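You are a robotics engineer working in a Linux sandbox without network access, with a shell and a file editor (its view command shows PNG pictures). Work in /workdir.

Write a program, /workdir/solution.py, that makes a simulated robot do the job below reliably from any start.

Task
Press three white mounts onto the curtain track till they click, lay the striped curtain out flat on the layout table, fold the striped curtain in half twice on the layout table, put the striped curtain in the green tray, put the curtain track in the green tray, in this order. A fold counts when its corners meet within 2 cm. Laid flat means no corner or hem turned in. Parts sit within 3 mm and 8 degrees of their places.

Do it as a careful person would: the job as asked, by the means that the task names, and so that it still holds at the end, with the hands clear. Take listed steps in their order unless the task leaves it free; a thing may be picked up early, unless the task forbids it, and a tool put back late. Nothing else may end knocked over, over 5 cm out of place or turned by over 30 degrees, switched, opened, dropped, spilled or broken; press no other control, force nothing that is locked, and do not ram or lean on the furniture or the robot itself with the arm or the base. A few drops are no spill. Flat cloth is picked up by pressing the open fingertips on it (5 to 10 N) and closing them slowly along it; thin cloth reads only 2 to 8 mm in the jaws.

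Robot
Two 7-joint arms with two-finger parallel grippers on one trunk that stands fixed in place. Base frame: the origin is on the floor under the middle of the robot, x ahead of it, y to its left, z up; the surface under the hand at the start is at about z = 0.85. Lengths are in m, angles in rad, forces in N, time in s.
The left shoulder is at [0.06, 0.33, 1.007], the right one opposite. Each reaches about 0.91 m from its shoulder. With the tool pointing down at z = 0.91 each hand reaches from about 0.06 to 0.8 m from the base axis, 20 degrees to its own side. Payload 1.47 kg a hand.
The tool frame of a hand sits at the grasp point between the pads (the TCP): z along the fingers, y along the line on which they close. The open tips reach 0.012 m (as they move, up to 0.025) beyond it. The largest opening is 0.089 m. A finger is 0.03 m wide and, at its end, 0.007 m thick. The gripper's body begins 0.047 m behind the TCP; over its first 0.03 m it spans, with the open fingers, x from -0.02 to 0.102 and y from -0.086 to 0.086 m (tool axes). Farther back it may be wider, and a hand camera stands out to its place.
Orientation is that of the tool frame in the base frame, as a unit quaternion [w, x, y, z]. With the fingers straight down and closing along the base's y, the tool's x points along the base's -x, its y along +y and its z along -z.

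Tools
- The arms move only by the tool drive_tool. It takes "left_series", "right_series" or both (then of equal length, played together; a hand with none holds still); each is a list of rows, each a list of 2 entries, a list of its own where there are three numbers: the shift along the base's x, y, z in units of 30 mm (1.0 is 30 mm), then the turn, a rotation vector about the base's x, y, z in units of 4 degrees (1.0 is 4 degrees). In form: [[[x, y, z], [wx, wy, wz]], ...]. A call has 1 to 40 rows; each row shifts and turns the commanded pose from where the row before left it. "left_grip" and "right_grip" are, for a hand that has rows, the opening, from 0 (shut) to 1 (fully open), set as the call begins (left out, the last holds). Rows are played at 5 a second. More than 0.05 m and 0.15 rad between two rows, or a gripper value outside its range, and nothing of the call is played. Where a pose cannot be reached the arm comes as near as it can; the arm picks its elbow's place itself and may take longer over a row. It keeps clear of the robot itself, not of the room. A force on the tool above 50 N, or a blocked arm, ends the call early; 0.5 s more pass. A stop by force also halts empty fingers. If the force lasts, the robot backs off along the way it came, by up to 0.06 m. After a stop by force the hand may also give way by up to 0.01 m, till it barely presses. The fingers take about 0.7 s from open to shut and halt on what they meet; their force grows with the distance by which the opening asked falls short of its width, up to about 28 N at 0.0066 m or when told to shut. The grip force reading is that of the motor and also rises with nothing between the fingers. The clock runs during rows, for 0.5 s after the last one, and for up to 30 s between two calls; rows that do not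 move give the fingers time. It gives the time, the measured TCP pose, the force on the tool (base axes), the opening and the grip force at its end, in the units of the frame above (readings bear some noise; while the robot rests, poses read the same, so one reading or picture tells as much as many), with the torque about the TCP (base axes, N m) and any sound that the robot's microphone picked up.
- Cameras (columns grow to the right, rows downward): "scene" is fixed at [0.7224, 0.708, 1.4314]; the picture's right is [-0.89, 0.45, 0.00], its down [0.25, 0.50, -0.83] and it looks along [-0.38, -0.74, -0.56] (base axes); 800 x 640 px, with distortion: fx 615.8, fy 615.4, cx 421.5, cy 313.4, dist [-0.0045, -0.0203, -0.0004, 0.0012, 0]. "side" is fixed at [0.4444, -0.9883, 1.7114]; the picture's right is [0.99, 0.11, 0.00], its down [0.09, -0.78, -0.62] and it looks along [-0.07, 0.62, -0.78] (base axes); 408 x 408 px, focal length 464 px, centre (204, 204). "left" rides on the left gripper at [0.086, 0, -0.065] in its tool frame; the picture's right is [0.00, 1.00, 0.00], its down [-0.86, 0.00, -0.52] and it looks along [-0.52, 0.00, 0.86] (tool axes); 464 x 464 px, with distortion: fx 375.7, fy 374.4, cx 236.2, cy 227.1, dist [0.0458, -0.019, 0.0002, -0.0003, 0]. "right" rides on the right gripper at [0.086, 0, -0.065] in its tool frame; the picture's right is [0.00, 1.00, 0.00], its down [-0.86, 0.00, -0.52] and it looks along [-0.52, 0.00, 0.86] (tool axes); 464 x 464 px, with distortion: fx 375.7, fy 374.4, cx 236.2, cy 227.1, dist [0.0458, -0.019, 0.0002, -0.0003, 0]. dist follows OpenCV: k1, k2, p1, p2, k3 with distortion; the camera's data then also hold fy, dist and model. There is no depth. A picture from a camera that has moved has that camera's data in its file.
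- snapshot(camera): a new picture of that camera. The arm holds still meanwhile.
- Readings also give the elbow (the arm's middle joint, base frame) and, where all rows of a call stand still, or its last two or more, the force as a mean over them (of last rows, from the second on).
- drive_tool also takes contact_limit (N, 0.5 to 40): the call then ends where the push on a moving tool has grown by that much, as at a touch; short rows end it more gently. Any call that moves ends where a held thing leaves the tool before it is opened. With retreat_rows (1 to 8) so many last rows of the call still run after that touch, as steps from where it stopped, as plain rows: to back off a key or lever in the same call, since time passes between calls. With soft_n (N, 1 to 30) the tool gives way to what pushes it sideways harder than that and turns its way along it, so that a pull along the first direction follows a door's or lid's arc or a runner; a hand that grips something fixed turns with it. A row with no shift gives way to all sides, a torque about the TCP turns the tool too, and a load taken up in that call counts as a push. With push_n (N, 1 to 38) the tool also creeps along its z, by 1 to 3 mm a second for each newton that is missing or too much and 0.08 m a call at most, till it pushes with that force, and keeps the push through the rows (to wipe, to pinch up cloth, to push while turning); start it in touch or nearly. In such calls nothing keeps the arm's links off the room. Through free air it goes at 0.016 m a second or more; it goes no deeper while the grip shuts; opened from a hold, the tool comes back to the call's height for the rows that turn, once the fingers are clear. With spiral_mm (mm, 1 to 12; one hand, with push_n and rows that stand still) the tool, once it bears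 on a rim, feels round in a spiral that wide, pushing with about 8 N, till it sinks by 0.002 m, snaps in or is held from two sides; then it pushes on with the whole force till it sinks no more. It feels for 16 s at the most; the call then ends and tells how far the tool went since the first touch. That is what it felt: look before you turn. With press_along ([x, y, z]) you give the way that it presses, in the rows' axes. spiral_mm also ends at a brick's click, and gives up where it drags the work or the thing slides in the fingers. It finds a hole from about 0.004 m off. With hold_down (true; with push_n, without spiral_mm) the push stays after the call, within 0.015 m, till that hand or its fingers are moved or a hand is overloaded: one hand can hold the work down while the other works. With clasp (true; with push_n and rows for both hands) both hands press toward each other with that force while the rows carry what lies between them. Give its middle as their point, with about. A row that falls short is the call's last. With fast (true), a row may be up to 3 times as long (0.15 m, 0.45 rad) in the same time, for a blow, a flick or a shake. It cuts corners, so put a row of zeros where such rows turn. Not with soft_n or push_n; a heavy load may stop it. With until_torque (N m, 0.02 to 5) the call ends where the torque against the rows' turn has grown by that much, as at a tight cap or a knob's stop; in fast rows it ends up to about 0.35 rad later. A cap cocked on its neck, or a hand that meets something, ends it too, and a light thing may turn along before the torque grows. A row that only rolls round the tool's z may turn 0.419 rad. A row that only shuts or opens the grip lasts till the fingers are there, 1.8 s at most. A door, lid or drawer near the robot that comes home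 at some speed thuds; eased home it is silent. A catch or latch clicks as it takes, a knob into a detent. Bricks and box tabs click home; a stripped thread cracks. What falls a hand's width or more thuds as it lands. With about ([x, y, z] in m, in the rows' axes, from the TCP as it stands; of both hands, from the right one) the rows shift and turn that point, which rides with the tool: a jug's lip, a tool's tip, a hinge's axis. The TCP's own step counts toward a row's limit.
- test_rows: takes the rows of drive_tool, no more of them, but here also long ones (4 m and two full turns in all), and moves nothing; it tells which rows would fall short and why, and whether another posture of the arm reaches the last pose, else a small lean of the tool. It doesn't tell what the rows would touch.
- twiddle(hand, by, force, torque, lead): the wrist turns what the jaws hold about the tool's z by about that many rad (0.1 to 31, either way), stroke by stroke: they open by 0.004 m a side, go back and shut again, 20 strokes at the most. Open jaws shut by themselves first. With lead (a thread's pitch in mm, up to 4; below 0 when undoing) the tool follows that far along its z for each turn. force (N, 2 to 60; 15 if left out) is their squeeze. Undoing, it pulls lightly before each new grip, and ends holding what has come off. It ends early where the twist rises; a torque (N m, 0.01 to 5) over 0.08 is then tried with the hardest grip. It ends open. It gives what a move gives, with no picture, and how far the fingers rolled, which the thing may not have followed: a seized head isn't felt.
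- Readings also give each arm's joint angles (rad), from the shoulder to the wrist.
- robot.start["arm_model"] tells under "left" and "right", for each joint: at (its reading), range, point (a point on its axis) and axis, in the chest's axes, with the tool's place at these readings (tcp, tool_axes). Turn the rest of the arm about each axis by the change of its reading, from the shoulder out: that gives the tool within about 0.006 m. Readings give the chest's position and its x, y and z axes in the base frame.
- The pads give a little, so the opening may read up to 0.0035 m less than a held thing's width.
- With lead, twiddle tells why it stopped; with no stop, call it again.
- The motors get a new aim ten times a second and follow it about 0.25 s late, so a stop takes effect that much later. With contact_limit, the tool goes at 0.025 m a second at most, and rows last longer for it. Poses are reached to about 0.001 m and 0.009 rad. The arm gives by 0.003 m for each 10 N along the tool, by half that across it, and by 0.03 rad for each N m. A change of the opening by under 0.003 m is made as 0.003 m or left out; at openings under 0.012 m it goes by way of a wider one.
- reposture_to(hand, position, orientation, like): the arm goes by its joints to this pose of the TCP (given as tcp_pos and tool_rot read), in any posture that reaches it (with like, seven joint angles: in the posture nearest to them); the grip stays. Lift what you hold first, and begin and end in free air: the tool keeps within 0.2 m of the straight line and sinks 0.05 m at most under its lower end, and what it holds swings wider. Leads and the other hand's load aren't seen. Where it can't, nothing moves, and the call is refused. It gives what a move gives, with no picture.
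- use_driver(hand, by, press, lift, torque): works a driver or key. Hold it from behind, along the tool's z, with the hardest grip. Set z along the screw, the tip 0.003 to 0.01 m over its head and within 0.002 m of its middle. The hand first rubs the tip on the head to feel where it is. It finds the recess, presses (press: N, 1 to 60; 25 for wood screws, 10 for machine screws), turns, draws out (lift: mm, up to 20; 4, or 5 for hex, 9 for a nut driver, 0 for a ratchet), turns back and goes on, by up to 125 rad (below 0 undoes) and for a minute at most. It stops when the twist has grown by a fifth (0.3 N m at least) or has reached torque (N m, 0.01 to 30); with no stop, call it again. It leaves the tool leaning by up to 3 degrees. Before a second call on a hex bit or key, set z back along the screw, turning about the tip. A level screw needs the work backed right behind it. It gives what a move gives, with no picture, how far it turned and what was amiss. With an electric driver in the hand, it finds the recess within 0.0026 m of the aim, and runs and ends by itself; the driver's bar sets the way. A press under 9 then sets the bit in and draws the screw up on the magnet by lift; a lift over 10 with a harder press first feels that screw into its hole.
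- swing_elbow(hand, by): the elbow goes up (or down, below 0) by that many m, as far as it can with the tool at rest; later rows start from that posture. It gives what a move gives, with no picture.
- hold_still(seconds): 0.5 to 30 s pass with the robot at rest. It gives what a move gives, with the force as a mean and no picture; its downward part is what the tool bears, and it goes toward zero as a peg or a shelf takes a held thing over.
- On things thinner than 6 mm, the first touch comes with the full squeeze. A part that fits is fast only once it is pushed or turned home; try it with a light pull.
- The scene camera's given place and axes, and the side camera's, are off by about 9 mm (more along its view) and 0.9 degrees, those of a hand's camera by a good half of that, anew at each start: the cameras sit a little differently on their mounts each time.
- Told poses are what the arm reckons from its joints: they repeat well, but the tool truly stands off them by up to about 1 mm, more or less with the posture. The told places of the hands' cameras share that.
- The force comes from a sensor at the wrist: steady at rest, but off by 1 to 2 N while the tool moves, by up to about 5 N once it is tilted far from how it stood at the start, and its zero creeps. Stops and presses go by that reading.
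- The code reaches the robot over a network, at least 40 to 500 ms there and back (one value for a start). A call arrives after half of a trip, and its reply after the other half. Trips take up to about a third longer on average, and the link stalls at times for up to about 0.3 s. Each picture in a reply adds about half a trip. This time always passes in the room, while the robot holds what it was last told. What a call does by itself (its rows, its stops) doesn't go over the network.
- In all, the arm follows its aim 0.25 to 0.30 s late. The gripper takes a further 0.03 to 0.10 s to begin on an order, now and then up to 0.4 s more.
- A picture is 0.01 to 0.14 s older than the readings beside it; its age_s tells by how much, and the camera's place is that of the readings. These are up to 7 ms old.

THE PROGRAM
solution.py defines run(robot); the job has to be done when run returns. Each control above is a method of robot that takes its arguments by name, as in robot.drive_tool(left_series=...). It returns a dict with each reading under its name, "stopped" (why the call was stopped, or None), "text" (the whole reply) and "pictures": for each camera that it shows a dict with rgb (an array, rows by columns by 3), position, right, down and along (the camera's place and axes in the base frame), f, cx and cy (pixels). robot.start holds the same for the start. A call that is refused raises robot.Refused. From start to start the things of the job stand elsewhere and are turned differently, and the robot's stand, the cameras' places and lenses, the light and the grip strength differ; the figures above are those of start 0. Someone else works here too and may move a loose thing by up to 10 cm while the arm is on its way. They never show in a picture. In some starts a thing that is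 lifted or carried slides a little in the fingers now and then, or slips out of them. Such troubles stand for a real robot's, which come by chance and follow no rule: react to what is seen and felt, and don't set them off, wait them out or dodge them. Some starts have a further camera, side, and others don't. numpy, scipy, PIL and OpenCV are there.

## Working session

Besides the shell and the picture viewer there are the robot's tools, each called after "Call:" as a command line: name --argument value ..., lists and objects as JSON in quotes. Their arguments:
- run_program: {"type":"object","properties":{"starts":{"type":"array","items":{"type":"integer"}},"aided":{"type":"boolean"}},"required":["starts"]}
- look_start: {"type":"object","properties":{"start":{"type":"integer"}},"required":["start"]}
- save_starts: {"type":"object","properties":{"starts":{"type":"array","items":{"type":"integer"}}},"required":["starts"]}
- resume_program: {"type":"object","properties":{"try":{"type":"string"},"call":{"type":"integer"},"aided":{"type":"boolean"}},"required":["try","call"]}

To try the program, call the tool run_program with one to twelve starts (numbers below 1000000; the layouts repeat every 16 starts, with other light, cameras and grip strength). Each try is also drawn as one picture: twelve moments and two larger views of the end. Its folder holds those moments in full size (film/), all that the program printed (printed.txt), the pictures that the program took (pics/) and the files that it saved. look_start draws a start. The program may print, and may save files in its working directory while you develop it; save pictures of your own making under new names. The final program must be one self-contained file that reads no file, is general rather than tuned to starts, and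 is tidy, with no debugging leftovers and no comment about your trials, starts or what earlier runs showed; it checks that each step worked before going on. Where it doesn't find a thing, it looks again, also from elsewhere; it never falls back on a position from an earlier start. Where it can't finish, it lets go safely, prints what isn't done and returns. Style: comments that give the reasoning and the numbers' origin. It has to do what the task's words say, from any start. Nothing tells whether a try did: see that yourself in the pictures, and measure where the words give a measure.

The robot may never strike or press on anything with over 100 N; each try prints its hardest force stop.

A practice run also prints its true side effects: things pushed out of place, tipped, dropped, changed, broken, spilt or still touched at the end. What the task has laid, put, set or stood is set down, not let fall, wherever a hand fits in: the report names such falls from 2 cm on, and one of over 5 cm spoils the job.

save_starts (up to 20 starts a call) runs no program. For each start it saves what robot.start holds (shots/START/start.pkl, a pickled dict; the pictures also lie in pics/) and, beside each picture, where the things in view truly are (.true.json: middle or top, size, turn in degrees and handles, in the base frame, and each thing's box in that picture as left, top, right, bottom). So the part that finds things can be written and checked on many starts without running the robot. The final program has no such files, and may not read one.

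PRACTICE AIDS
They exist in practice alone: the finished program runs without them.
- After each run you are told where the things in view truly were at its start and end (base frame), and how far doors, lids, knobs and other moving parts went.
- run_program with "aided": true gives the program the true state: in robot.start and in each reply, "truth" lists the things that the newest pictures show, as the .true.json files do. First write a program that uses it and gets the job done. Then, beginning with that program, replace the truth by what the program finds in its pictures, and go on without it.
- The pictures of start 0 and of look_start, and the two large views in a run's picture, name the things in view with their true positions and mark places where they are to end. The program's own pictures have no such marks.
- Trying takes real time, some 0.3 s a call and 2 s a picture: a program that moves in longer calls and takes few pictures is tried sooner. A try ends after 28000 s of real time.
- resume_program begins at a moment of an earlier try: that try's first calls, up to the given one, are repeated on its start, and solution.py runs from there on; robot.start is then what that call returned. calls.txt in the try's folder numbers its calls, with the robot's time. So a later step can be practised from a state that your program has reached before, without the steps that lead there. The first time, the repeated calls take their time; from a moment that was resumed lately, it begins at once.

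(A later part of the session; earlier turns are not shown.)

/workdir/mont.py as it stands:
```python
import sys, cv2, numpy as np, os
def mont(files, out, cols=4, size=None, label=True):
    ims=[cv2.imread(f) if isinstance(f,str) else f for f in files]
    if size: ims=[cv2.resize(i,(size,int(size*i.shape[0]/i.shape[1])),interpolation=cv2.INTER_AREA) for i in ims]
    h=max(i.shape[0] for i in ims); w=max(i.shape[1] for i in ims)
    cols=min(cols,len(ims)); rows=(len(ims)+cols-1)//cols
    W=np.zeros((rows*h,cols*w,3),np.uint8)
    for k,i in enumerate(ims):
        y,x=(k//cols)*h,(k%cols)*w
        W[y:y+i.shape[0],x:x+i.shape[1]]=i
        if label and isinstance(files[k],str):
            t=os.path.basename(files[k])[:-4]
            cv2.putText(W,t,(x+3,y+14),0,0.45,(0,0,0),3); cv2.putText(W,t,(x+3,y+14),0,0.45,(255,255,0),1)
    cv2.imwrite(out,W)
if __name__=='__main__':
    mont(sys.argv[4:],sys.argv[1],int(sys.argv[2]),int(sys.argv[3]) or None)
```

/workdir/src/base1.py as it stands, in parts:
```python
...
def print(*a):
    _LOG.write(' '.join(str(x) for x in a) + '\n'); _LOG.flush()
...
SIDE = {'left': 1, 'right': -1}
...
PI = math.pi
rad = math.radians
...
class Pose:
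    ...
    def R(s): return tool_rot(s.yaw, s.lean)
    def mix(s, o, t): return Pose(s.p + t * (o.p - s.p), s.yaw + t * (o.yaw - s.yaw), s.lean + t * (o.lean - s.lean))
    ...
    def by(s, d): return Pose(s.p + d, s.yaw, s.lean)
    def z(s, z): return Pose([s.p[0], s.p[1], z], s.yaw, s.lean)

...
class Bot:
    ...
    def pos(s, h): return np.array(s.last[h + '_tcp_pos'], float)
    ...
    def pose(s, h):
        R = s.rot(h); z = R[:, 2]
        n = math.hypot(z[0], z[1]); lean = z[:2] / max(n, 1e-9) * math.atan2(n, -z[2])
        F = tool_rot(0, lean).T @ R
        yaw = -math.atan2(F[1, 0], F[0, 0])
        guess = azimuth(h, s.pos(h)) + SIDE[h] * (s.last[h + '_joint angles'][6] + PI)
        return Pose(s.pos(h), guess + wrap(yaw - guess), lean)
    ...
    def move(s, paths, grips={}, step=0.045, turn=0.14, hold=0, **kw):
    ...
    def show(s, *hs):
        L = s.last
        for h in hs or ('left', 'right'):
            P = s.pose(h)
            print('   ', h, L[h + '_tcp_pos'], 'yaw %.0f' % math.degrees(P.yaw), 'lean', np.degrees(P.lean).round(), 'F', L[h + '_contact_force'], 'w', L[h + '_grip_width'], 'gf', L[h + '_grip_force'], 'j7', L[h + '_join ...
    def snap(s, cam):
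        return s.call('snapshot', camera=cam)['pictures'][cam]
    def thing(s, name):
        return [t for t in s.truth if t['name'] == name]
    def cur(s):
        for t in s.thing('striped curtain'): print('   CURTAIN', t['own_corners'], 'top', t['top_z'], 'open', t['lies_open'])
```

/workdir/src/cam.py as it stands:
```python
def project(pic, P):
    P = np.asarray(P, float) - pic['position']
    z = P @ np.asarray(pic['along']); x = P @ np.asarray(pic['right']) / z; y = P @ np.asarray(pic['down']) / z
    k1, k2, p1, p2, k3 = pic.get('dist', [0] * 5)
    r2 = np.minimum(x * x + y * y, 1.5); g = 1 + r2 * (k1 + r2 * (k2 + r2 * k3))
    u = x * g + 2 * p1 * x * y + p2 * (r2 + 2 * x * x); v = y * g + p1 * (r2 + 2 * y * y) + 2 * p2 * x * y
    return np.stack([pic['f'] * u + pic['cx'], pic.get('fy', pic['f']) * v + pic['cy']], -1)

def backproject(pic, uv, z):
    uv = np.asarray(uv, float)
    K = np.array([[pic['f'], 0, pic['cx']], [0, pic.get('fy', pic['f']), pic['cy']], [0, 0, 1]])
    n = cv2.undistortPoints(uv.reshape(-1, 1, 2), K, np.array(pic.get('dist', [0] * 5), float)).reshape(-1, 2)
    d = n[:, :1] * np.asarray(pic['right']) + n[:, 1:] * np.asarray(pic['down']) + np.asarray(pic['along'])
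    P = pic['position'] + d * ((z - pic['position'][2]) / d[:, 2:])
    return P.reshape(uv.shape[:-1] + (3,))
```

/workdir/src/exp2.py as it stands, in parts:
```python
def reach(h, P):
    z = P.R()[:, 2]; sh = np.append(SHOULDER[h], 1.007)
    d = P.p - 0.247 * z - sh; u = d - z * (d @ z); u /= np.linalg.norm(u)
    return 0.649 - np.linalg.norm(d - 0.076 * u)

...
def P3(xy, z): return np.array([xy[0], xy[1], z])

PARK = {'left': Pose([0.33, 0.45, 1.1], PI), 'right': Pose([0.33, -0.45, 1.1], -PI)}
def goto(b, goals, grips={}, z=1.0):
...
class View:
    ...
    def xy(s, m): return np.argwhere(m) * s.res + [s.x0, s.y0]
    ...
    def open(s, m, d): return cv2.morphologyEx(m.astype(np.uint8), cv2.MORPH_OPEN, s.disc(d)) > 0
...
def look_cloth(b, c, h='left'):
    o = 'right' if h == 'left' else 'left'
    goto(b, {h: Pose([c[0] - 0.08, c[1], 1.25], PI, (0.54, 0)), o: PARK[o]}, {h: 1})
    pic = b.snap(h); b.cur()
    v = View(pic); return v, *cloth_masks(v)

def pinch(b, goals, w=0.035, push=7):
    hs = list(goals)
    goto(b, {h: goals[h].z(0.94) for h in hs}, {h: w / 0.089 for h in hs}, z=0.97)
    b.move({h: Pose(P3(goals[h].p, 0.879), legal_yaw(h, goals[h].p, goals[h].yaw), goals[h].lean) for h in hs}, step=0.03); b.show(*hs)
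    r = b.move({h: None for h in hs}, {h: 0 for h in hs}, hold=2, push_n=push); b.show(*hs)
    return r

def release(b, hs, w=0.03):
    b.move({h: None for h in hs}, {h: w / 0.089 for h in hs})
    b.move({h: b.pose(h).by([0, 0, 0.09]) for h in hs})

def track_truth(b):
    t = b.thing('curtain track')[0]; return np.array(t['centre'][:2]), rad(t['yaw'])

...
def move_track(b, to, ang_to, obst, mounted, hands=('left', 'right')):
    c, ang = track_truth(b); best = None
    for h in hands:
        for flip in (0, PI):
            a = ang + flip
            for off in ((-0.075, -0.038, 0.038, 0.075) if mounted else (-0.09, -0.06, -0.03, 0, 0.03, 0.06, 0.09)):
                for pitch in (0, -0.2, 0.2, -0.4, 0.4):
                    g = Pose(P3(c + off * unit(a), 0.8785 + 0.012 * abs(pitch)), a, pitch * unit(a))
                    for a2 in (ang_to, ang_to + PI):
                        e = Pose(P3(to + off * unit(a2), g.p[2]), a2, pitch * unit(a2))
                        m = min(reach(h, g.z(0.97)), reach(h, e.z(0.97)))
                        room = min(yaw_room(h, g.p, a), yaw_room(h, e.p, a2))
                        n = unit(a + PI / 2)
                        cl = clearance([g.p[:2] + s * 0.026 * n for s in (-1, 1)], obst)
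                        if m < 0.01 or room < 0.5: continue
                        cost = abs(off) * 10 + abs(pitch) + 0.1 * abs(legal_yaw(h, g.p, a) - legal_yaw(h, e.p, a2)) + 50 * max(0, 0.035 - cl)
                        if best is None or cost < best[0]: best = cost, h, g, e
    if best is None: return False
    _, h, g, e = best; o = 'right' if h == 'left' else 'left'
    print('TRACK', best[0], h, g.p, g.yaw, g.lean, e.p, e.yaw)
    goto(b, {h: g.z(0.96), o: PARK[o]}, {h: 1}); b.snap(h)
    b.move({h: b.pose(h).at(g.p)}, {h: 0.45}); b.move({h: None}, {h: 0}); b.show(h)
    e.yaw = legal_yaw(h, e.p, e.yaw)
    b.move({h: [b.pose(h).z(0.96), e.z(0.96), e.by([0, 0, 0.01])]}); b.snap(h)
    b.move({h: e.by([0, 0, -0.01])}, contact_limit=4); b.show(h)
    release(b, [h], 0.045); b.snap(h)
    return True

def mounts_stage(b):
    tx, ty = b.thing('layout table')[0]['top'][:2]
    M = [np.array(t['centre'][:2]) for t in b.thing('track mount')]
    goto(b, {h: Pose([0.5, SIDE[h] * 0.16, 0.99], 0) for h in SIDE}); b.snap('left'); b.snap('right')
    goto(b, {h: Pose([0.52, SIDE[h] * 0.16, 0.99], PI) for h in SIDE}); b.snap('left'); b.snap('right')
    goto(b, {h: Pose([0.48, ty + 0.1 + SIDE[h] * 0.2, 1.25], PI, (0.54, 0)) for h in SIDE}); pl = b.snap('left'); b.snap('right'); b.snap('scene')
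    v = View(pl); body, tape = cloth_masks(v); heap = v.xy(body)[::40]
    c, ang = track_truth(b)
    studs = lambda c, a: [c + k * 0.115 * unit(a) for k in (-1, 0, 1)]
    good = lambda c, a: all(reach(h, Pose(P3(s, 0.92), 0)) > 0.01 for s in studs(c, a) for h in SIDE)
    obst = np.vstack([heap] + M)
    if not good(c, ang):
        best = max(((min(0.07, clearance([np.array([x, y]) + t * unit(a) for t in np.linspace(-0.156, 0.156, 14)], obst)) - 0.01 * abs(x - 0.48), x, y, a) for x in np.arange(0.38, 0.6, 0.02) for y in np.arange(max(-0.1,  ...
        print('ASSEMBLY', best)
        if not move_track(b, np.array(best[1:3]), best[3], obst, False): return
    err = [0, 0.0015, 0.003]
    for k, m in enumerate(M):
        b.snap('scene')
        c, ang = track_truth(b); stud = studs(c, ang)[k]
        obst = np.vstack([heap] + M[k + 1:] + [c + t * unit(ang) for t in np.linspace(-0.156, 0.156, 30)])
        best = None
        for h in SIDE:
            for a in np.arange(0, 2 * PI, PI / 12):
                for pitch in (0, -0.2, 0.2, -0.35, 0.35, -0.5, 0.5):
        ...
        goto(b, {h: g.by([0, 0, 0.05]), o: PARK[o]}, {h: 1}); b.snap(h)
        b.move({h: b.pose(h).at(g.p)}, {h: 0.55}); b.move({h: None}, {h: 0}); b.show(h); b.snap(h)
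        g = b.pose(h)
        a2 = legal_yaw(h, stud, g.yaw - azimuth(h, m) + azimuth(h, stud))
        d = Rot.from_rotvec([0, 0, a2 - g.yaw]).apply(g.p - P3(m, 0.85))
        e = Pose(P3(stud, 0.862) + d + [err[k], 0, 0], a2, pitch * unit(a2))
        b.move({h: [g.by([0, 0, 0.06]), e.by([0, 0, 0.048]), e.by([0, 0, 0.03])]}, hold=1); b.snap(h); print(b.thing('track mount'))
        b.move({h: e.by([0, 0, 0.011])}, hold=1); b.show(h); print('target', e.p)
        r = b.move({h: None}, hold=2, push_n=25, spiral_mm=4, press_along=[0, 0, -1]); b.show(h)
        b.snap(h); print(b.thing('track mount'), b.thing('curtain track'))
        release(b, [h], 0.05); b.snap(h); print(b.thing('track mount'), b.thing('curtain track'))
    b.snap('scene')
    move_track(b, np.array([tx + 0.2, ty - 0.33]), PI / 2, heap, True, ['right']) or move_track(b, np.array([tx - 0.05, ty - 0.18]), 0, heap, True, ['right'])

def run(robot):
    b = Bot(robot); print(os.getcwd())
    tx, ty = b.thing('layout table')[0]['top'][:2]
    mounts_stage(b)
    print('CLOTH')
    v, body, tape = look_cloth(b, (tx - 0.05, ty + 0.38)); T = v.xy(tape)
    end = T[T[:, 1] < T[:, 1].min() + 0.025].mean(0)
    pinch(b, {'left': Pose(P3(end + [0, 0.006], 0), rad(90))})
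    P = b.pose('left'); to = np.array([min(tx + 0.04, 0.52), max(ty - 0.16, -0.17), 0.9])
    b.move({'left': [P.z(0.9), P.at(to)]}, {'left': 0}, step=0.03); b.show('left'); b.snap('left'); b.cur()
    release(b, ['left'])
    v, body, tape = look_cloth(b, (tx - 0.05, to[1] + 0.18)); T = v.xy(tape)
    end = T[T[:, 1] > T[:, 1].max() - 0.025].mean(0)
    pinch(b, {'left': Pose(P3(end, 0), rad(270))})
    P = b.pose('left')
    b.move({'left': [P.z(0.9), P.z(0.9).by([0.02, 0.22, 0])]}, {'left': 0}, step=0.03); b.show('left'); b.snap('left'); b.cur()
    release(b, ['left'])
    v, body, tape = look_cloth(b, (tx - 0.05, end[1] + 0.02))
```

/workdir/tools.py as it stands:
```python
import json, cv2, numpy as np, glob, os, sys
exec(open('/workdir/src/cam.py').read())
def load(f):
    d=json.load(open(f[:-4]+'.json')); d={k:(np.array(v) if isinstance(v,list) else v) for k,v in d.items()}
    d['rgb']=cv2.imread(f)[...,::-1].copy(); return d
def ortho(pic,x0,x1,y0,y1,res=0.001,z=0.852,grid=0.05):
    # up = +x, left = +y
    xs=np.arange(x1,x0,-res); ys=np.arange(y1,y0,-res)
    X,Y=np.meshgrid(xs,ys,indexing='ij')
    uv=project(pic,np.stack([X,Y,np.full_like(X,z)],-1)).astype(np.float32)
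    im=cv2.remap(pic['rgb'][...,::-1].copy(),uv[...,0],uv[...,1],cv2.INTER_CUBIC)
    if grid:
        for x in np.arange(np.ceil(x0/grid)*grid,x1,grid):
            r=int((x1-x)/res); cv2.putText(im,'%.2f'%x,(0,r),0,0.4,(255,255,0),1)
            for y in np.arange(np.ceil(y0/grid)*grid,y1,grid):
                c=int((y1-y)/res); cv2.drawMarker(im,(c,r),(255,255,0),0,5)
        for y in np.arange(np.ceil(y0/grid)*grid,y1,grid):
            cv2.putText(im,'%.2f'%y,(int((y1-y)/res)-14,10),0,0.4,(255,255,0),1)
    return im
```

View /workdir/view/m.png

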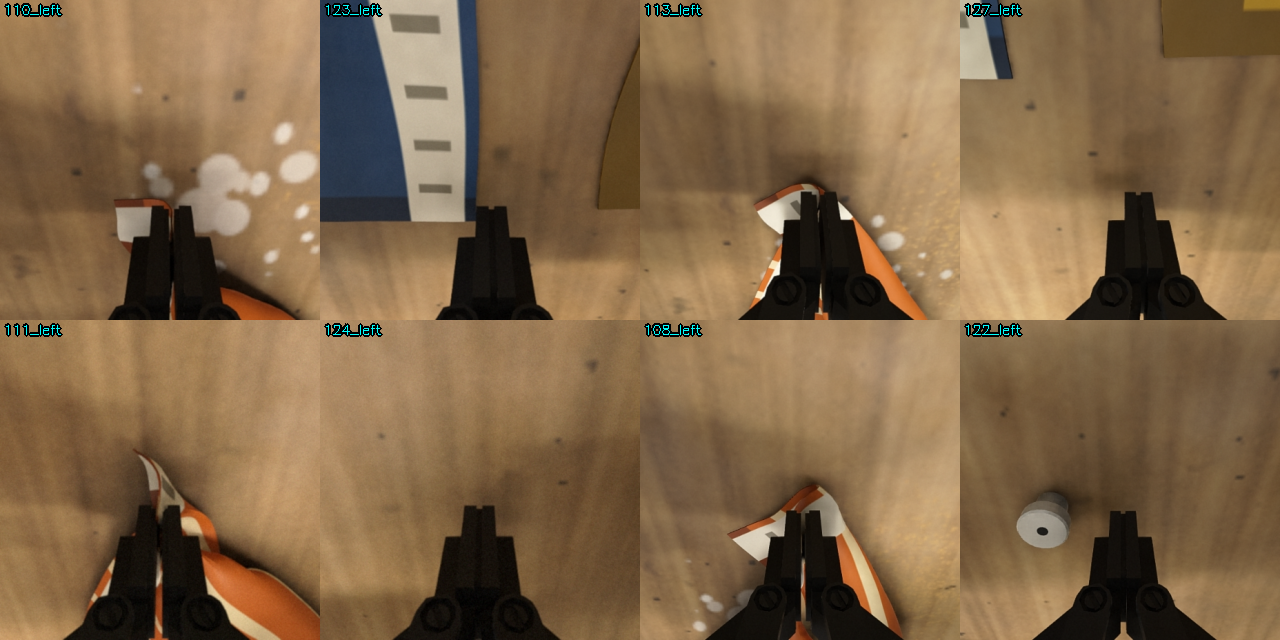

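```bash
cd /workdir; python3 - <<'EOF'
s=open('src/exp2.py').read()
s=s[:s.index('def run(robot)')]
s=s.replace("""    r = b.move({h: None for h in hs}, {h: 0 for h in hs}, hold=2, push_n=push); b.show(*hs)
    return r""","""    b.move({h: None for h in hs}, hold=2, push_n=push); b.show(*hs)
    r = b.move({h: None for h in hs}, {h: 0 for h in hs}, hold=0, push_n=push); b.show(*hs)
    return r""")
s=s.replace("err = [0, 0.0015, 0.003]","err = [0, 0.0008, 0.0016]")
s=s.replace("r = b.move({h: None}, hold=2, push_n=25, spiral_mm=4, press_along=[0, 0, -1]); b.show(h)","r = b.move({h: e.by([0, 0, -0.012])}, contact_limit=25); b.show(h)")
s=s.replace("""        b.snap('scene')
        c, ang = track_truth(b); stud""","""        goto(b, PARK); b.snap('scene')
        m = min([np.array(t['centre'][:2]) for t in b.thing('track mount') if t['centre'][2] < 0.866] or [m], key=lambda q: np.linalg.norm(q - m))
        c, ang = track_truth(b); stud""")
s=s.replace("for pitch in (0, -0.2, 0.2, -0.4, 0.4):","for pitch in (0, -0.2, 0.2, -0.4, 0.4, -0.55, 0.55):").replace("reach(h, g.z(0.97)), reach(h, e.z(0.97))","reach(h, g.z(0.93)), reach(h, e.z(0.93))")
open('src/exp2.py','w').write(s)
EOF
cat > src/exp3.py <<'EOF'
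def corners(b): return np.array(b.thing('striped curtain')[0]['own_corners'])
def tape_ends(v, tape):
    T = v.xy(tape); c = T.mean(0); d = np.linalg.svd(T - c, full_matrices=False)[2][0]; d = d * np.sign(d[1])
    t = (T - c) @ d
    return T[t > t.max() - 0.025].mean(0), T[t < t.min() + 0.025].mean(0), d
def arc(a, e, height, lean, n=10):
    out = []
    for t in np.linspace(0, 1, n + 1)[1:]:
        s = (1 - math.cos(PI * t)) / 2
        P = a.mix(e, s); P.p[2] += height * math.sin(PI * t); out.append(P)
    return out
def tip_pose(xy, z, yaw, lean):
    P = Pose(P3(xy, z), yaw, lean); P.p -= 0.025 * P.R()[:, 2]; return P

def unfold(b, tx, ty):
    v, body, tape = look_cloth(b, (tx - 0.05, ty + 0.38)); L, R, d = tape_ends(v, tape)
    pinch(b, {'left': Pose(P3(R + [0, 0.006], 0), rad(90))})
    P = b.pose('left'); to = np.array([min(tx + 0.02, 0.48), max(ty - 0.18, -0.19), 0.905])
    b.move({'left': [P.z(0.905), P.at(to)]}, {'left': 0}, step=0.03); b.show('left'); b.cur()
    release(b, ['left'])
    v, body, tape = look_cloth(b, (tx - 0.05, to[1] + 0.18)); L, R, d = tape_ends(v, tape)
    pinch(b, {'left': Pose(P3(L, 0), math.atan2(d[1], d[0]) + PI)})
    P = b.pose('left')
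    b.move({'left': [P.z(0.895), Pose([0.53, P.p[1] + 0.17, 0.895], rad(270))]}, {'left': 0}, step=0.03); b.show('left'); b.cur()
    release(b, ['left'])

def lay(b, tx, ty, w):
    v, body, tape = look_cloth(b, (0.45, 0.1)); L, R, d = tape_ends(v, tape); a = math.atan2(d[1], d[0])
    pinch(b, {'left': Pose(P3(L, 0), a + PI), 'right': Pose(P3(R, 0), a)}, w)
    half = np.linalg.norm(L - R) / 2 - 0.01; yc = max(0, ty + 0.03); x0 = max(0.22, tx - 0.27)
    at = lambda x, z: {h: Pose([x, yc + SIDE[h] * half, z], SIDE[h] * rad(270)) for h in SIDE}
    b.move({h: [b.pose(h).z(0.93), at(x0 + 0.05, 1.22)[h]] for h in SIDE}, {h: 0 for h in SIDE}); b.show(); b.cur()
    b.move({h: b.pose(h).by([0, SIDE[h] * 0.05, 0]) for h in SIDE}, contact_limit=3); b.show()
    half = (b.pos('left')[1] - b.pos('right')[1]) / 2 - 0.002
    b.move(at(x0, 1.22), hold=3); b.snap('scene'); b.cur()
    b.move({h: [at(x0 + 0.26, 0.93)[h], at(x0 + 0.39, 0.89)[h], at(x0 + 0.40, 0.879)[h]] for h in SIDE}, step=0.03); b.show(); b.snap('scene'); b.cur()
    release(b, list(SIDE))
    look_cloth(b, (x0 + 0.24, yc))

def run(robot):
    b = Bot(robot); n = int(os.getcwd().split('start')[-1])
    k = {1: 0, 2: 1, 4: 2, 6: 3, 7: 4, 8: 5, 11: 6, 12: 7, 14: 8, 15: 9, 0: 10, 13: 11}[n % 16]
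    w1, d1, lean1 = [(0.025, 0.012, 0), (0.025, 0.012, 0.5), (0.025, 0.004, 0), (0.025, 0.004, 0.5), (0.04, 0.006, 0), (0.04, 0.006, 0.5)][k % 6]
    w2, d2, f2 = [(0.03, 0.005, 7), (0.03, 0.016, 7), (0.05, 0.005, 7), (0.05, 0.026, 7), (0.05, 0.012, 12), (0.03, 0.016, 14)][k // 2]
    print('VARIANT', w1, d1, lean1, '|', w2, d2, f2)
    tx, ty = b.thing('layout table')[0]['top'][:2]
    mounts_stage(b)
    print('CLOTH')
    unfold(b, tx, ty)
    print('LAY')
    lay(b, tx, ty, 0.03)
    print('FOLD1')
    C = corners(b)[:, :2]
    u = (C[3] - C[2]) / np.linalg.norm(C[3] - C[2]); a = math.atan2(u[1], u[0]); f = np.array([u[1], -u[0]])
    src = {'left': C[3] - 0.017 * u - d1 * f, 'right': C[2] + 0.017 * u - d1 * f}
    eat = d1 + w1 / 2
    dst = {'left': C[0] - 0.017 * u + eat * f * 0.5, 'right': C[1] + 0.017 * u + eat * f * 0.5}
    pinch(b, {'left': Pose(P3(src['left'], 0), a + PI), 'right': Pose(P3(src['right'], 0), a)}, w1); b.snap('left')
    paths = {h: arc(b.pose(h), tip_pose(dst[h], 0.858, b.pose(h).yaw, lean1 * f), 0.11, 0) for h in SIDE}
    b.move(paths, {h: 0 for h in SIDE}, step=0.03); b.show(); b.snap('left'); b.snap('scene'); b.cur()
    b.move({h: None for h in SIDE}, {h: 0.025 / 0.089 for h in SIDE})
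    b.move({h: b.pose(h).by(P3(-0.06 * math.tan(lean1) * f, 0.06)) for h in SIDE}, step=0.02)
    look_cloth(b, C.mean(0) - [0.08, 0])
    print('FOLD2')
    C2 = corners(b)[:, :2]
    src = (C2[0] + C2[3]) / 2 + 0.075 * f - d2 * u; dst = (C2[1] + C2[2]) / 2 + 0.075 * f + (d2 + w2 / 2) * 0.5 * u
    goto(b, PARK)
    pinch(b, {'right': Pose(P3(src, 0), a + PI / 2)}, w2, f2); b.snap('right')
    P = b.pose('right'); path = arc(P, tip_pose(dst, 0.862, P.yaw, 0.5 * u), 0.13, 0)
    b.move({'right': path[:5]}, {'right': 0}, step=0.03); b.show('right'); b.snap('scene'); b.snap('right'); b.cur()
    b.move({'right': path[5:]}, step=0.03); b.show('right'); b.snap('right'); b.cur()
    b.move({'right': None}, {'right': 0.025 / 0.089})
    b.move({'right': b.pose('right').by(P3(-0.03 * u, 0.06))}, step=0.02)
    look_cloth(b, C.mean(0) - [0.08, 0.08])
EOF
cat src/base1.py src/cam.py src/exp2.py src/exp3.py > solution.py; python3 -c "import ast;ast.parse(open('solution.py').read())"
```

```text
(no output)
```

Call:
run_program --starts '[0,1,2,4,6,7,8,11,12,13,14,15]' --aided true

```text
start 0: the program ran to its end; ended at 222 s after 165 calls; force stops 0; side effects: curtain was pushed out of place; picture: runs/005_start0/film.png
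truly, at the start (base frame, m): curtain track middle [0.461, -0.178, 0.86], turned -17.0 degrees; track mount middle [0.642, 0.292, 0.861], turned -148.0 degrees; track mount middle [0.693, -0.101, 0.861], turned -2.0 degrees; track mount middle [0.687, 0.17, 0.861], turned -55.0 degrees; striped curtain middle [0.343, 0.159, 0.866], its own corners [[0.33, 0.263, 0.851], [0.237, 0.146, 0.857], [0.45, 0.076, 0.851], [0.456, 0.247, 0.851]], 25% lying open; layout table top [0.44, -0.2, 0.85], turned -90.0 degrees; green tray top [0.385, -0.58, 0.854], turned -90.0 degrees
truly, at the end (base frame, m): curtain track middle [0.642, -0.531, 0.86], turned 90.0 degrees; track mount middle [0.642, -0.646, 0.873], turned -165.0 degrees; track mount middle [0.642, -0.531, 0.874], turned 47.0 degrees; track mount middle [0.642, -0.416, 0.874], turned -33.0 degrees; striped curtain middle [0.303, -0.131, 0.864], its own corners [[0.268, 0.008, 0.851], [0.244, -0.099, 0.875], [0.291, -0.242, 0.851], [0.318, -0.231, 0.853]], 23% lying open; layout table top [0.44, -0.2, 0.85], turned -90.0 degrees; green tray top [0.385, -0.58, 0.854], turned -90.0 degrees; kit tray middle [0.385, -0.58, 0.867], turned -90.0 degrees

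start 1: the program ran to its end; ended at 243 s after 163 calls; force stops 0; side effects: none; picture: runs/005_start1/film.png
truly, at the start (base frame, m): curtain track middle [0.598, 0.0, 0.86], turned -118.0 degrees; track mount middle [0.696, 0.197, 0.861], turned -83.0 degrees; track mount middle [0.638, 0.317, 0.861], turned 95.0 degrees; track mount middle [0.628, 0.263, 0.861], turned -121.0 degrees; striped curtain middle [0.42, 0.329, 0.865], its own corners [[0.405, 0.436, 0.851], [0.309, 0.327, 0.851], [0.538, 0.25, 0.851], [0.475, 0.412, 0.854]], 27% lying open; layout table top [0.49, -0.05, 0.85], turned -90.0 degrees; green tray top [0.435, -0.43, 0.854], turned -90.0 degrees; kit tray middle [0.435, -0.43, 0.867], turned -90.0 degrees
truly, at the end (base frame, m): curtain track middle [0.69, -0.381, 0.86], turned 90.0 degrees; track mount middle [0.689, -0.496, 0.873], turned -175.0 degrees; track mount middle [0.69, -0.381, 0.874], turned -13.0 degrees; track mount middle [0.529, 0.293, 0.861], turned 101.0 degrees; striped curtain middle [0.424, -0.173, 0.86], its own corners [[0.333, -0.02, 0.851], [0.327, -0.235, 0.853], [0.64, -0.172, 0.858], [0.422, -0.181, 0.851]], 31% lying open; layout table top [0.49, -0.05, 0.85], turned -90.0 degrees; green tray top [0.435, -0.43, 0.854], turned -90.0 degrees; kit tray middle [0.435, -0.43, 0.867], turned -90.0 degrees; lining carpet piece middle [0.502, -0.732, 0.851], its own corners [[0.38, -0.607, 0.854], [0.375, -0.845, 0.851], [0.616, -0.852, 0.852], [0.621, -0.613, 0.851]], 100% lying open

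start 2: the program ran to its end; ended at 220 s after 161 calls; force stops 0; side effects: none; picture: runs/005_start2/film.png
truly, at the start (base frame, m): curtain track middle [0.623, -0.159, 0.86], turned 87.0 degrees; track mount middle [0.613, 0.039, 0.861], turned 8.0 degrees; track mount middle [0.697, -0.12, 0.861], turned -12.0 degrees; track mount middle [0.51, 0.138, 0.861], turned -68.0 degrees; striped curtain middle [0.315, 0.329, 0.869], its own corners [[0.294, 0.44, 0.851], [0.204, 0.316, 0.852], [0.415, 0.228, 0.851], [0.408, 0.413, 0.851]], 24% lying open; layout table top [0.44, -0.05, 0.85], turned -90.0 degrees; green tray top [0.385, -0.43, 0.854], turned -90.0 degrees; kit tray middle [0.385, -0.43, 0.867], turned -90.0 degrees
truly, at the end (base frame, m): curtain track middle [0.64, -0.38, 0.86], turned 90.0 degrees; track mount middle [0.641, -0.495, 0.874], turned -60.0 degrees; track mount middle [0.641, -0.38, 0.874], turned -56.0 degrees; track mount middle [0.64, -0.265, 0.874], turned -141.0 degrees; striped curtain middle [0.389, -0.021, 0.853], its own corners [[0.327, 0.197, 0.851], [0.326, -0.212, 0.851], [0.335, -0.201, 0.868], [0.289, 0.16, 0.864]], 48% lying open; layout table top [0.44, -0.05, 0.85], turned -90.0 degrees; green tray top [0.385, -0.43, 0.854], turned -90.0 degrees; kit tray middle [0.385, -0.43, 0.867], turned -90.0 degrees; lining carpet piece middle [0.452, -0.732, 0.851], its own corners [[0.33, -0.607, 0.854], [0.325, -0.845, 0.851], [0.566, -0.852, 0.852], [0.571, -0.613, 0.851]], 100% lying open

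start 4: the program ran to its end; ended at 209 s after 163 calls; force stops 1, the hardest at 50 N; side effects: none; picture: runs/005_start4/film.png
truly, at the start (base frame, m): curtain track middle [0.606, -0.048, 0.86], turned 77.0 degrees; track mount middle [0.706, 0.279, 0.861], turned 180.0 degrees; track mount middle [0.688, 0.232, 0.861], turned -23.0 degrees; track mount middle [0.594, 0.386, 0.861], turned -6.0 degrees; striped curtain middle [0.42, 0.305, 0.865], its own corners [[0.398, 0.416, 0.851], [0.312, 0.309, 0.858], [0.529, 0.245, 0.851], [0.506, 0.399, 0.851]], 29% lying open; layout table top [0.49, -0.1, 0.85], turned -90.0 degrees; green tray top [0.435, -0.48, 0.854], turned -90.0 degrees
truly, at the end (base frame, m): curtain track middle [0.69, -0.43, 0.86], turned 90.0 degrees; track mount middle [0.504, 0.162, 0.862], turned 178.0 degrees; track mount middle [0.72, 0.164, 0.862], turned 143.0 degrees; track mount middle [0.691, -0.315, 0.874], turned -127.0 degrees; striped curtain middle [0.527, 0.015, 0.859], its own corners [[0.482, 0.018, 0.866], [0.611, 0.05, 0.866], [0.522, -0.189, 0.851], [0.461, 0.047, 0.851]], 30% lying open; layout table top [0.49, -0.1, 0.85], turned -90.0 degrees; green tray top [0.435, -0.48, 0.854], turned -90.0 degrees; kit tray middle [0.435, -0.48, 0.867], turned -90.0 degrees; lining carpet piece middle [0.502, -0.782, 0.851], its own corners [[0.38, -0.657, 0.854], [0.375, -0.895, 0.851], [0.616, -0.902, 0.852], [0.621, -0.663, 0.851]], 100% lying open

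start 6: the program ran to its end; ended at 283 s after 159 calls; force stops 0; side effects: none; picture: runs/005_start6/film.png
truly, at the start (base frame, m): curtain track middle [0.559, 0.172, 0.86], turned -176.0 degrees; track mount middle [0.532, 0.379, 0.861], turned -33.0 degrees; track mount middle [0.684, -0.001, 0.861], turned -33.0 degrees; track mount middle [0.606, -0.179, 0.861], turned 148.0 degrees; striped curtain middle [0.37, 0.355, 0.865], its own corners [[0.348, 0.466, 0.851], [0.262, 0.359, 0.858], [0.479, 0.295, 0.851], [0.456, 0.449, 0.851]], 29% lying open; layout table top [0.44, -0.05, 0.85], turned -90.0 degrees; green tray top [0.385, -0.43, 0.854], turned -90.0 degrees; kit tray middle [0.385, -0.43, 0.867], turned -90.0 degrees
truly, at the end (base frame, m): curtain track middle [0.64, -0.38, 0.86], turned -90.0 degrees; track mount middle [0.64, -0.265, 0.873], turned 13.0 degrees; track mount middle [0.64, -0.38, 0.874], turned 66.0 degrees; track mount middle [0.641, -0.495, 0.874], turned -104.0 degrees; striped curtain middle [0.375, -0.076, 0.858], its own corners [[0.317, 0.005, 0.868], [0.318, -0.147, 0.851], [0.315, -0.16, 0.858], [0.357, -0.106, 0.895]], 21% lying open; layout table top [0.44, -0.05, 0.85], turned -90.0 degrees; green tray top [0.385, -0.43, 0.854], turned -90.0 degrees; kit tray middle [0.385, -0.43, 0.867], turned -90.0 degrees; lining carpet piece middle [0.452, -0.732, 0.851], its own corners [[0.33, -0.607, 0.854], [0.325, -0.845, 0.851], [0.566, -0.852, 0.852], [0.571, -0.613, 0.851]], 100% lying open

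start 7: the program crashed; ended at 107 s after 92 calls; force stops 0; side effects: none; picture: runs/005_start7/film.png
truly, at the start (base frame, m): curtain track middle [0.58, 0.003, 0.86], turned -150.0 degrees; track mount middle [0.679, 0.287, 0.861], turned -23.0 degrees; track mount middle [0.641, 0.124, 0.861], turned 121.0 degrees; track mount middle [0.691, 0.358, 0.861], turned 53.0 degrees; striped curtain middle [0.47, 0.305, 0.865], its own corners [[0.448, 0.416, 0.851], [0.362, 0.309, 0.858], [0.579, 0.245, 0.851], [0.556, 0.399, 0.851]], 29% lying open; layout table top [0.54, -0.1, 0.85], turned -90.0 degrees; green tray top [0.485, -0.48, 0.854], turned -90.0 degrees; van curtain middle [0.48, 0.649, 0.851], its own corners [[0.317, 0.859, 0.851], [0.317, 0.455, 0.851], [0.635, 0.447, 0.851], [0.634, 0.849, 0.851]], 100% lying open
truly, at the end (base frame, m): curtain track middle [0.74, -0.43, 0.86], turned 90.0 degrees; track mount middle [0.74, -0.545, 0.873], turned -138.0 degrees; track mount middle [0.74, -0.43, 0.874], turned 37.0 degrees; track mount middle [0.74, -0.315, 0.874], turned -52.0 degrees; striped curtain middle [0.47, 0.305, 0.865], its own corners [[0.448, 0.416, 0.851], [0.362, 0.309, 0.858], [0.579, 0.245, 0.851], [0.556, 0.399, 0.851]], 29% lying open; layout table top [0.54, -0.1, 0.85], turned -90.0 degrees; green tray top [0.485, -0.48, 0.854], turned -90.0 degrees; kit tray middle [0.485, -0.48, 0.867], turned -90.0 degrees; fabric swatch middle [0.95, -0.278, 0.852], its own corners [[0.85, -0.229, 0.851], [0.851, -0.229, 0.854], [1.05, -0.234, 0.853], [1.049, -0.232, 0.851]], 51% lying open; fabric swatch middle [0.95, -0.518, 0.852], its own corners [[0.85, -0.469, 0.851], [0.851, -0.469, 0.854], [1.05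, -0.474, 0.853], [1.049, -0.472, 0.851]], 51% lying open; van curtain middle [0.48, 0.649, 0.851], its own corners [[0.317, 0.859, 0.851], [0.317, 0.455, 0.851], [0.635, 0.447, 0.851], [0.634, 0.849, 0.851]], 100% lying open; lining carpet piece middle [0.552, -0.782, 0.851], its own corners [[0.43, -0.657, 0.854], [0.425, -0.895, 0.851], [0.666, -0.902, 0.852], [0.671, -0.663, 0.851]], 100% lying open
solution.py:258: RuntimeWarning: Mean of empty slice.
  T = v.xy(tape); c = T.mean(0); d = np.linalg.svd(T - c, full_matrices=False)[2][0]; d = d * np.sign(d[1])
  ret = um.true_divide(
Traceback (most recent call last):
  File "solution.py", line 304, in run
    unfold(b, tx, ty)
    ~~~~~~^^^^^^^^^^^
  File "solution.py", line 271, in unfold
    v, body, tape = look_cloth(b, (tx - 0.05, ty + 0.38)); L, R, d = tape_ends(v, tape)
                                                                     ~~~~~~~~~^^^^^^^^^
  File "solution.py", line 258, in tape_ends
    T = v.xy(tape); c = T.mean(0); d = np.linalg.svd(T - c, full_matrices=False)[2][0]; d = d * np.sign(d[1])
                                       ~~~~~~~~~~~~~~~~~~~~~~~~~~~~~~~~~~~~~~~~~~~~^^^
IndexError: index 0 is out of bounds for axis 0 with size 0

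start 8: the program ran to its end; ended at 226 s after 162 calls; force stops 0; side effects: none; picture: runs/005_start8/film.png
truly, at the start (base frame, m): curtain track middle [0.549, 0.208, 0.86], turned -5.0 degrees; track mount middle [0.752, 0.315, 0.861], turned 127.0 degrees; track mount middle [0.633, 0.29, 0.861], turned -108.0 degrees; track mount middle [0.592, 0.111, 0.861], turned -16.0 degrees; striped curtain middle [0.42, 0.405, 0.865], its own corners [[0.398, 0.516, 0.851], [0.312, 0.409, 0.858], [0.529, 0.345, 0.851], [0.506, 0.499, 0.851]], 29% lying open; layout table top [0.49, 0.0, 0.85], turned -90.0 degrees; green tray top [0.435, -0.38, 0.854], turned -90.0 degrees; kit tray middle [0.435, -0.38, 0.867], turned -90.0 degrees
truly, at the end (base frame, m): curtain track middle [0.69, -0.329, 0.86], turned -90.0 degrees; track mount middle [0.69, -0.214, 0.873], turned 35.0 degrees; track mount middle [0.69, -0.329, 0.873], turned 166.0 degrees; track mount middle [0.69, -0.445, 0.874], turned -88.0 degrees; striped curtain middle [0.388, -0.052, 0.856], its own corners [[0.359, -0.124, 0.883], [0.331, -0.117, 0.85], [0.299, -0.08, 0.852], [0.402, -0.069, 0.855]], 24% lying open; layout table top [0.49, 0.0, 0.85], turned -90.0 degrees; green tray top [0.435, -0.38, 0.854], turned -90.0 degrees; kit tray middle [0.435, -0.38, 0.867], turned -90.0 degrees; lining carpet piece middle [0.502, -0.682, 0.851], its own corners [[0.38, -0.557, 0.854], [0.375, -0.795, 0.851], [0.616, -0.802, 0.852], [0.621, -0.563, 0.851]], 100% lying open

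start 11: the program ran to its end; ended at 211 s after 163 calls; force stops 0; side effects: curtain track was let fall 5 cm into its place; picture: runs/005_start11/film.png
truly, at the start (base frame, m): curtain track middle [0.751, -0.066, 0.86], turned 63.0 degrees; track mount middle [0.614, 0.13, 0.861], turned 98.0 degrees; track mount middle [0.503, -0.06, 0.861], turned -24.0 degrees; track mount middle [0.663, 0.184, 0.861], turned 134.0 degrees; striped curtain middle [0.47, 0.255, 0.865], its own corners [[0.448, 0.366, 0.851], [0.362, 0.259, 0.858], [0.579, 0.195, 0.851], [0.556, 0.349, 0.851]], 29% lying open; layout table top [0.54, -0.15, 0.85], turned -90.0 degrees; green tray top [0.485, -0.53, 0.854], turned -90.0 degrees
truly, at the end (base frame, m): curtain track middle [0.749, -0.059, 0.86], turned 64.0 degrees; track mount middle [0.661, -0.053, 0.861], turned -106.0 degrees; track mount middle [0.711, -0.072, 0.861], turned 28.0 degrees; track mount middle [0.726, 0.115, 0.861], turned 124.0 degrees; striped curtain middle [0.426, -0.082, 0.857], its own corners [[0.348, -0.041, 0.862], [0.374, -0.172, 0.851], [0.39, -0.167, 0.853], [0.4, -0.155, 0.865]], 23% lying open; layout table top [0.54, -0.15, 0.85], turned -90.0 degrees; green tray top [0.485, -0.53, 0.854], turned -90.0 degrees; kit tray middle [0.485, -0.53, 0.867], turned -90.0 degrees

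start 12: the program ran to its end; ended at 245 s after 164 calls; force stops 0; side effects: none; picture: runs/005_start12/film.png
truly, at the start (base frame, m): curtain track middle [0.624, -0.045, 0.86], turned 172.0 degrees; track mount middle [0.581, 0.025, 0.861], turned 45.0 degrees; track mount middle [0.701, -0.223, 0.861], turned -124.0 degrees; track mount middle [0.68, 0.247, 0.861], turned -20.0 degrees; striped curtain middle [0.37, 0.205, 0.865], its own corners [[0.348, 0.316, 0.851], [0.262, 0.209, 0.858], [0.479, 0.145, 0.851], [0.456, 0.299, 0.851]], 29% lying open; layout table top [0.44, -0.2, 0.85], turned -90.0 degrees; green tray top [0.385, -0.58, 0.854], turned -90.0 degrees
truly, at the end (base frame, m): curtain track middle [0.64, -0.529, 0.86], turned 90.0 degrees; track mount middle [0.64, -0.644, 0.873], turned -36.0 degrees; track mount middle [0.64, -0.529, 0.874], turned -175.0 degrees; track mount middle [0.64, -0.414, 0.874], turned -139.0 degrees; striped curtain middle [0.424, 0.081, 0.863], its own corners [[0.441, 0.182, 0.851], [0.364, -0.01, 0.851], [0.414, 0.177, 0.851], [0.522, 0.166, 0.851]], 23% lying open; layout table top [0.44, -0.2, 0.85], turned -90.0 degrees; green tray top [0.385, -0.58, 0.854], turned -90.0 degrees; kit tray middle [0.385, -0.58, 0.867], turned -90.0 degrees

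start 13: the program ran to its end; ended at 242 s after 161 calls; force stops 0; side effects: none; picture: runs/005_start13/film.png
truly, at the start (base frame, m): curtain track middle [0.63, -0.111, 0.86], turned 27.0 degrees; track mount middle [0.654, 0.393, 0.861], turned -122.0 degrees; track mount middle [0.686, 0.185, 0.861], turned 41.0 degrees; track mount middle [0.76, 0.304, 0.861], turned -19.0 degrees; striped curtain middle [0.378, 0.294, 0.868], its own corners [[0.379, 0.395, 0.851], [0.265, 0.29, 0.851], [0.478, 0.177, 0.851], [0.447, 0.368, 0.851]], 25% lying open; layout table top [0.49, -0.1, 0.85], turned -90.0 degrees; green tray top [0.435, -0.48, 0.854], turned -90.0 degrees; van curtain middle [0.43, 0.649, 0.851], its own corners [[0.267, 0.859, 0.851], [0.267, 0.455, 0.851], [0.585, 0.447, 0.851], [0.584, 0.849, 0.851]], 100% lying open
truly, at the end (base frame, m): curtain track middle [0.691, -0.429, 0.86], turned 90.0 degrees; track mount middle [0.691, -0.544, 0.873], turned -96.0 degrees; track mount middle [0.691, -0.429, 0.873], turned 99.0 degrees; track mount middle [0.691, -0.314, 0.874], turned 40.0 degrees; striped curtain middle [0.403, -0.043, 0.856], its own corners [[0.375, -0.136, 0.875], [0.351, -0.13, 0.851], [0.36, -0.13, 0.853], [0.377, -0.153, 0.851]], 25% lying open; layout table top [0.49, -0.1, 0.85], turned -90.0 degrees; green tray top [0.435, -0.48, 0.854], turned -90.0 degrees; kit tray middle [0.435, -0.48, 0.867], turned -90.0 degrees; lining carpet piece middle [0.502, -0.782, 0.851], its own corners [[0.38, -0.657, 0.854], [0.375, -0.895, 0.851], [0.616, -0.902, 0.852], [0.621, -0.663, 0.851]], 100% lying open

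start 14: the program ran to its end; ended at 220 s after 149 calls; force stops 0; side effects: none; picture: runs/005_start14/film.png
truly, at the start (base frame, m): curtain track middle [0.514, 0.087, 0.86], turned 142.0 degrees; track mount middle [0.774, 0.117, 0.861], turned -28.0 degrees; track mount middle [0.689, 0.384, 0.861], turned 57.0 degrees; track mount middle [0.637, -0.196, 0.861], turned -41.0 degrees; striped curtain middle [0.47, 0.355, 0.865], its own corners [[0.448, 0.466, 0.851], [0.362, 0.359, 0.858], [0.579, 0.295, 0.851], [0.556, 0.449, 0.851]], 29% lying open; layout table top [0.54, -0.05, 0.85], turned -90.0 degrees; green tray top [0.485, -0.43, 0.854], turned -90.0 degrees
truly, at the end (base frame, m): curtain track middle [0.74, -0.38, 0.86], turned 90.0 degrees; track mount middle [0.741, -0.495, 0.874], turned -92.0 degrees; track mount middle [0.74, -0.38, 0.874], turned -28.0 degrees; track mount middle [0.732, -0.208, 0.861], turned -38.0 degrees; striped curtain middle [0.526, -0.119, 0.864], its own corners [[0.544, -0.05, 0.867], [0.444, -0.237, 0.851], [0.545, -0.131, 0.851], [0.532, -0.127, 0.895]], 25% lying open; layout table top [0.54, -0.05, 0.85], turned -90.0 degrees; green tray top [0.485, -0.43, 0.854], turned -90.0 degrees; kit tray middle [0.485, -0.43, 0.867], turned -90.0 degrees; lining carpet piece middle [0.552, -0.732, 0.851], its own corners [[0.43, -0.607, 0.854], [0.425, -0.845, 0.851], [0.666, -0.852, 0.852], [0.671, -0.613, 0.851]], 100% lying open

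start 15: the program ran to its end; ended at 213 s after 162 calls; force stops 1, the hardest at 50 N; side effects: none; picture: runs/005_start15/film.png
truly, at the start (base frame, m): curtain track middle [0.63, 0.068, 0.86], turned -92.0 degrees; track mount middle [0.695, 0.218, 0.861], turned -51.0 degrees; track mount middle [0.566, 0.225, 0.861], turned 143.0 degrees; track mount middle [0.678, -0.032, 0.861], turned 105.0 degrees; striped curtain middle [0.42, 0.405, 0.865], its own corners [[0.398, 0.516, 0.851], [0.312, 0.409, 0.858], [0.529, 0.345, 0.851], [0.506, 0.499, 0.851]], 29% lying open; layout table top [0.49, 0.0, 0.85], turned -90.0 degrees; green tray top [0.435, -0.38, 0.854], turned -90.0 degrees
truly, at the end (base frame, m): curtain track middle [0.691, -0.328, 0.86], turned -90.0 degrees; track mount middle [0.691, -0.213, 0.873], turned -151.0 degrees; track mount middle [0.691, -0.328, 0.874], turned 49.0 degrees; track mount middle [0.645, 0.135, 0.861], turned 110.0 degrees; striped curtain middle [0.378, -0.027, 0.857], its own corners [[0.402, -0.066, 0.894], [0.321, -0.104, 0.851], [0.336, -0.036, 0.864], [0.409, 0.007, 0.871]], 23% lying open; layout table top [0.49, 0.0, 0.85], turned -90.0 degrees; green tray top [0.435, -0.38, 0.854], turned -90.0 degrees; kit tray middle [0.435, -0.38, 0.867], turned -90.0 degrees; lining carpet piece middle [0.502, -0.682, 0.851], its own corners [[0.38, -0.557, 0.854], [0.375, -0.795, 0.851], [0.616, -0.802, 0.852], [0.621, -0.563, 0.851]], 100% lying open
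```

```bash
cd /workdir; cat >> tools.py <<'EOF'
def highs(run, zmin=1.25):
    return [f for f in sorted(glob.glob(f'/workdir/runs/{run}/pics/*.png')) if ('left' in f or 'right' in f) and not os.path.basename(f).startswith('000') and json.load(open(f[:-4]+'.json'))['position'][2]>zmin and json.load(open(f[:-4]+'.json'))['along'][2]<-0.95]
def tag(im,t):
    cv2.putText(im,t,(3,14),0,0.45,(0,0,0),3); cv2.putText(im,t,(3,14),0,0.45,(255,255,0),1); return im
EOF
python3 -c "
from tools import *
import mont
out=[]
for s in (1,2,4,6,8,11,12,14,15,0,13):
    F=highs(f'005_start{s}')[-4:]
    for f in F: out.append(tag(ortho(load(f),0.2,0.7,-0.28,0.32,0.0026,grid=0),f'{s} '+os.path.basename(f)[:3]))
mont.mont(out,'view/m.png',8)
"; grep VARIANT runs/005*/log.txt | cut -c6-
```

```text
005_start0/log.txt:VARIANT 0.04 0.006 0 | 0.03 0.016 14
005_start1/log.txt:VARIANT 0.025 0.012 0 | 0.03 0.005 7
005_start11/log.txt:VARIANT 0.025 0.012 0 | 0.05 0.026 7
005_start12/log.txt:VARIANT 0.025 0.012 0.5 | 0.05 0.026 7
005_start13/log.txt:VARIANT 0.04 0.006 0.5 | 0.03 0.016 14
005_start14/log.txt:VARIANT 0.025 0.004 0 | 0.05 0.012 12
005_start15/log.txt:VARIANT 0.025 0.004 0.5 | 0.05 0.012 12
005_start2/log.txt:VARIANT 0.025 0.012 0.5 | 0.03 0.005 7
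005_start4/log.txt:VARIANT 0.025 0.004 0 | 0.03 0.016 7
005_start6/log.txt:VARIANT 0.025 0.004 0.5 | 0.03 0.016 7
005_start7/log.txt:VARIANT 0.04 0.006 0 | 0.05 0.005 7
005_start8/log.txt:VARIANT 0.04 0.006 0.5 | 0.05 0.005 7
```

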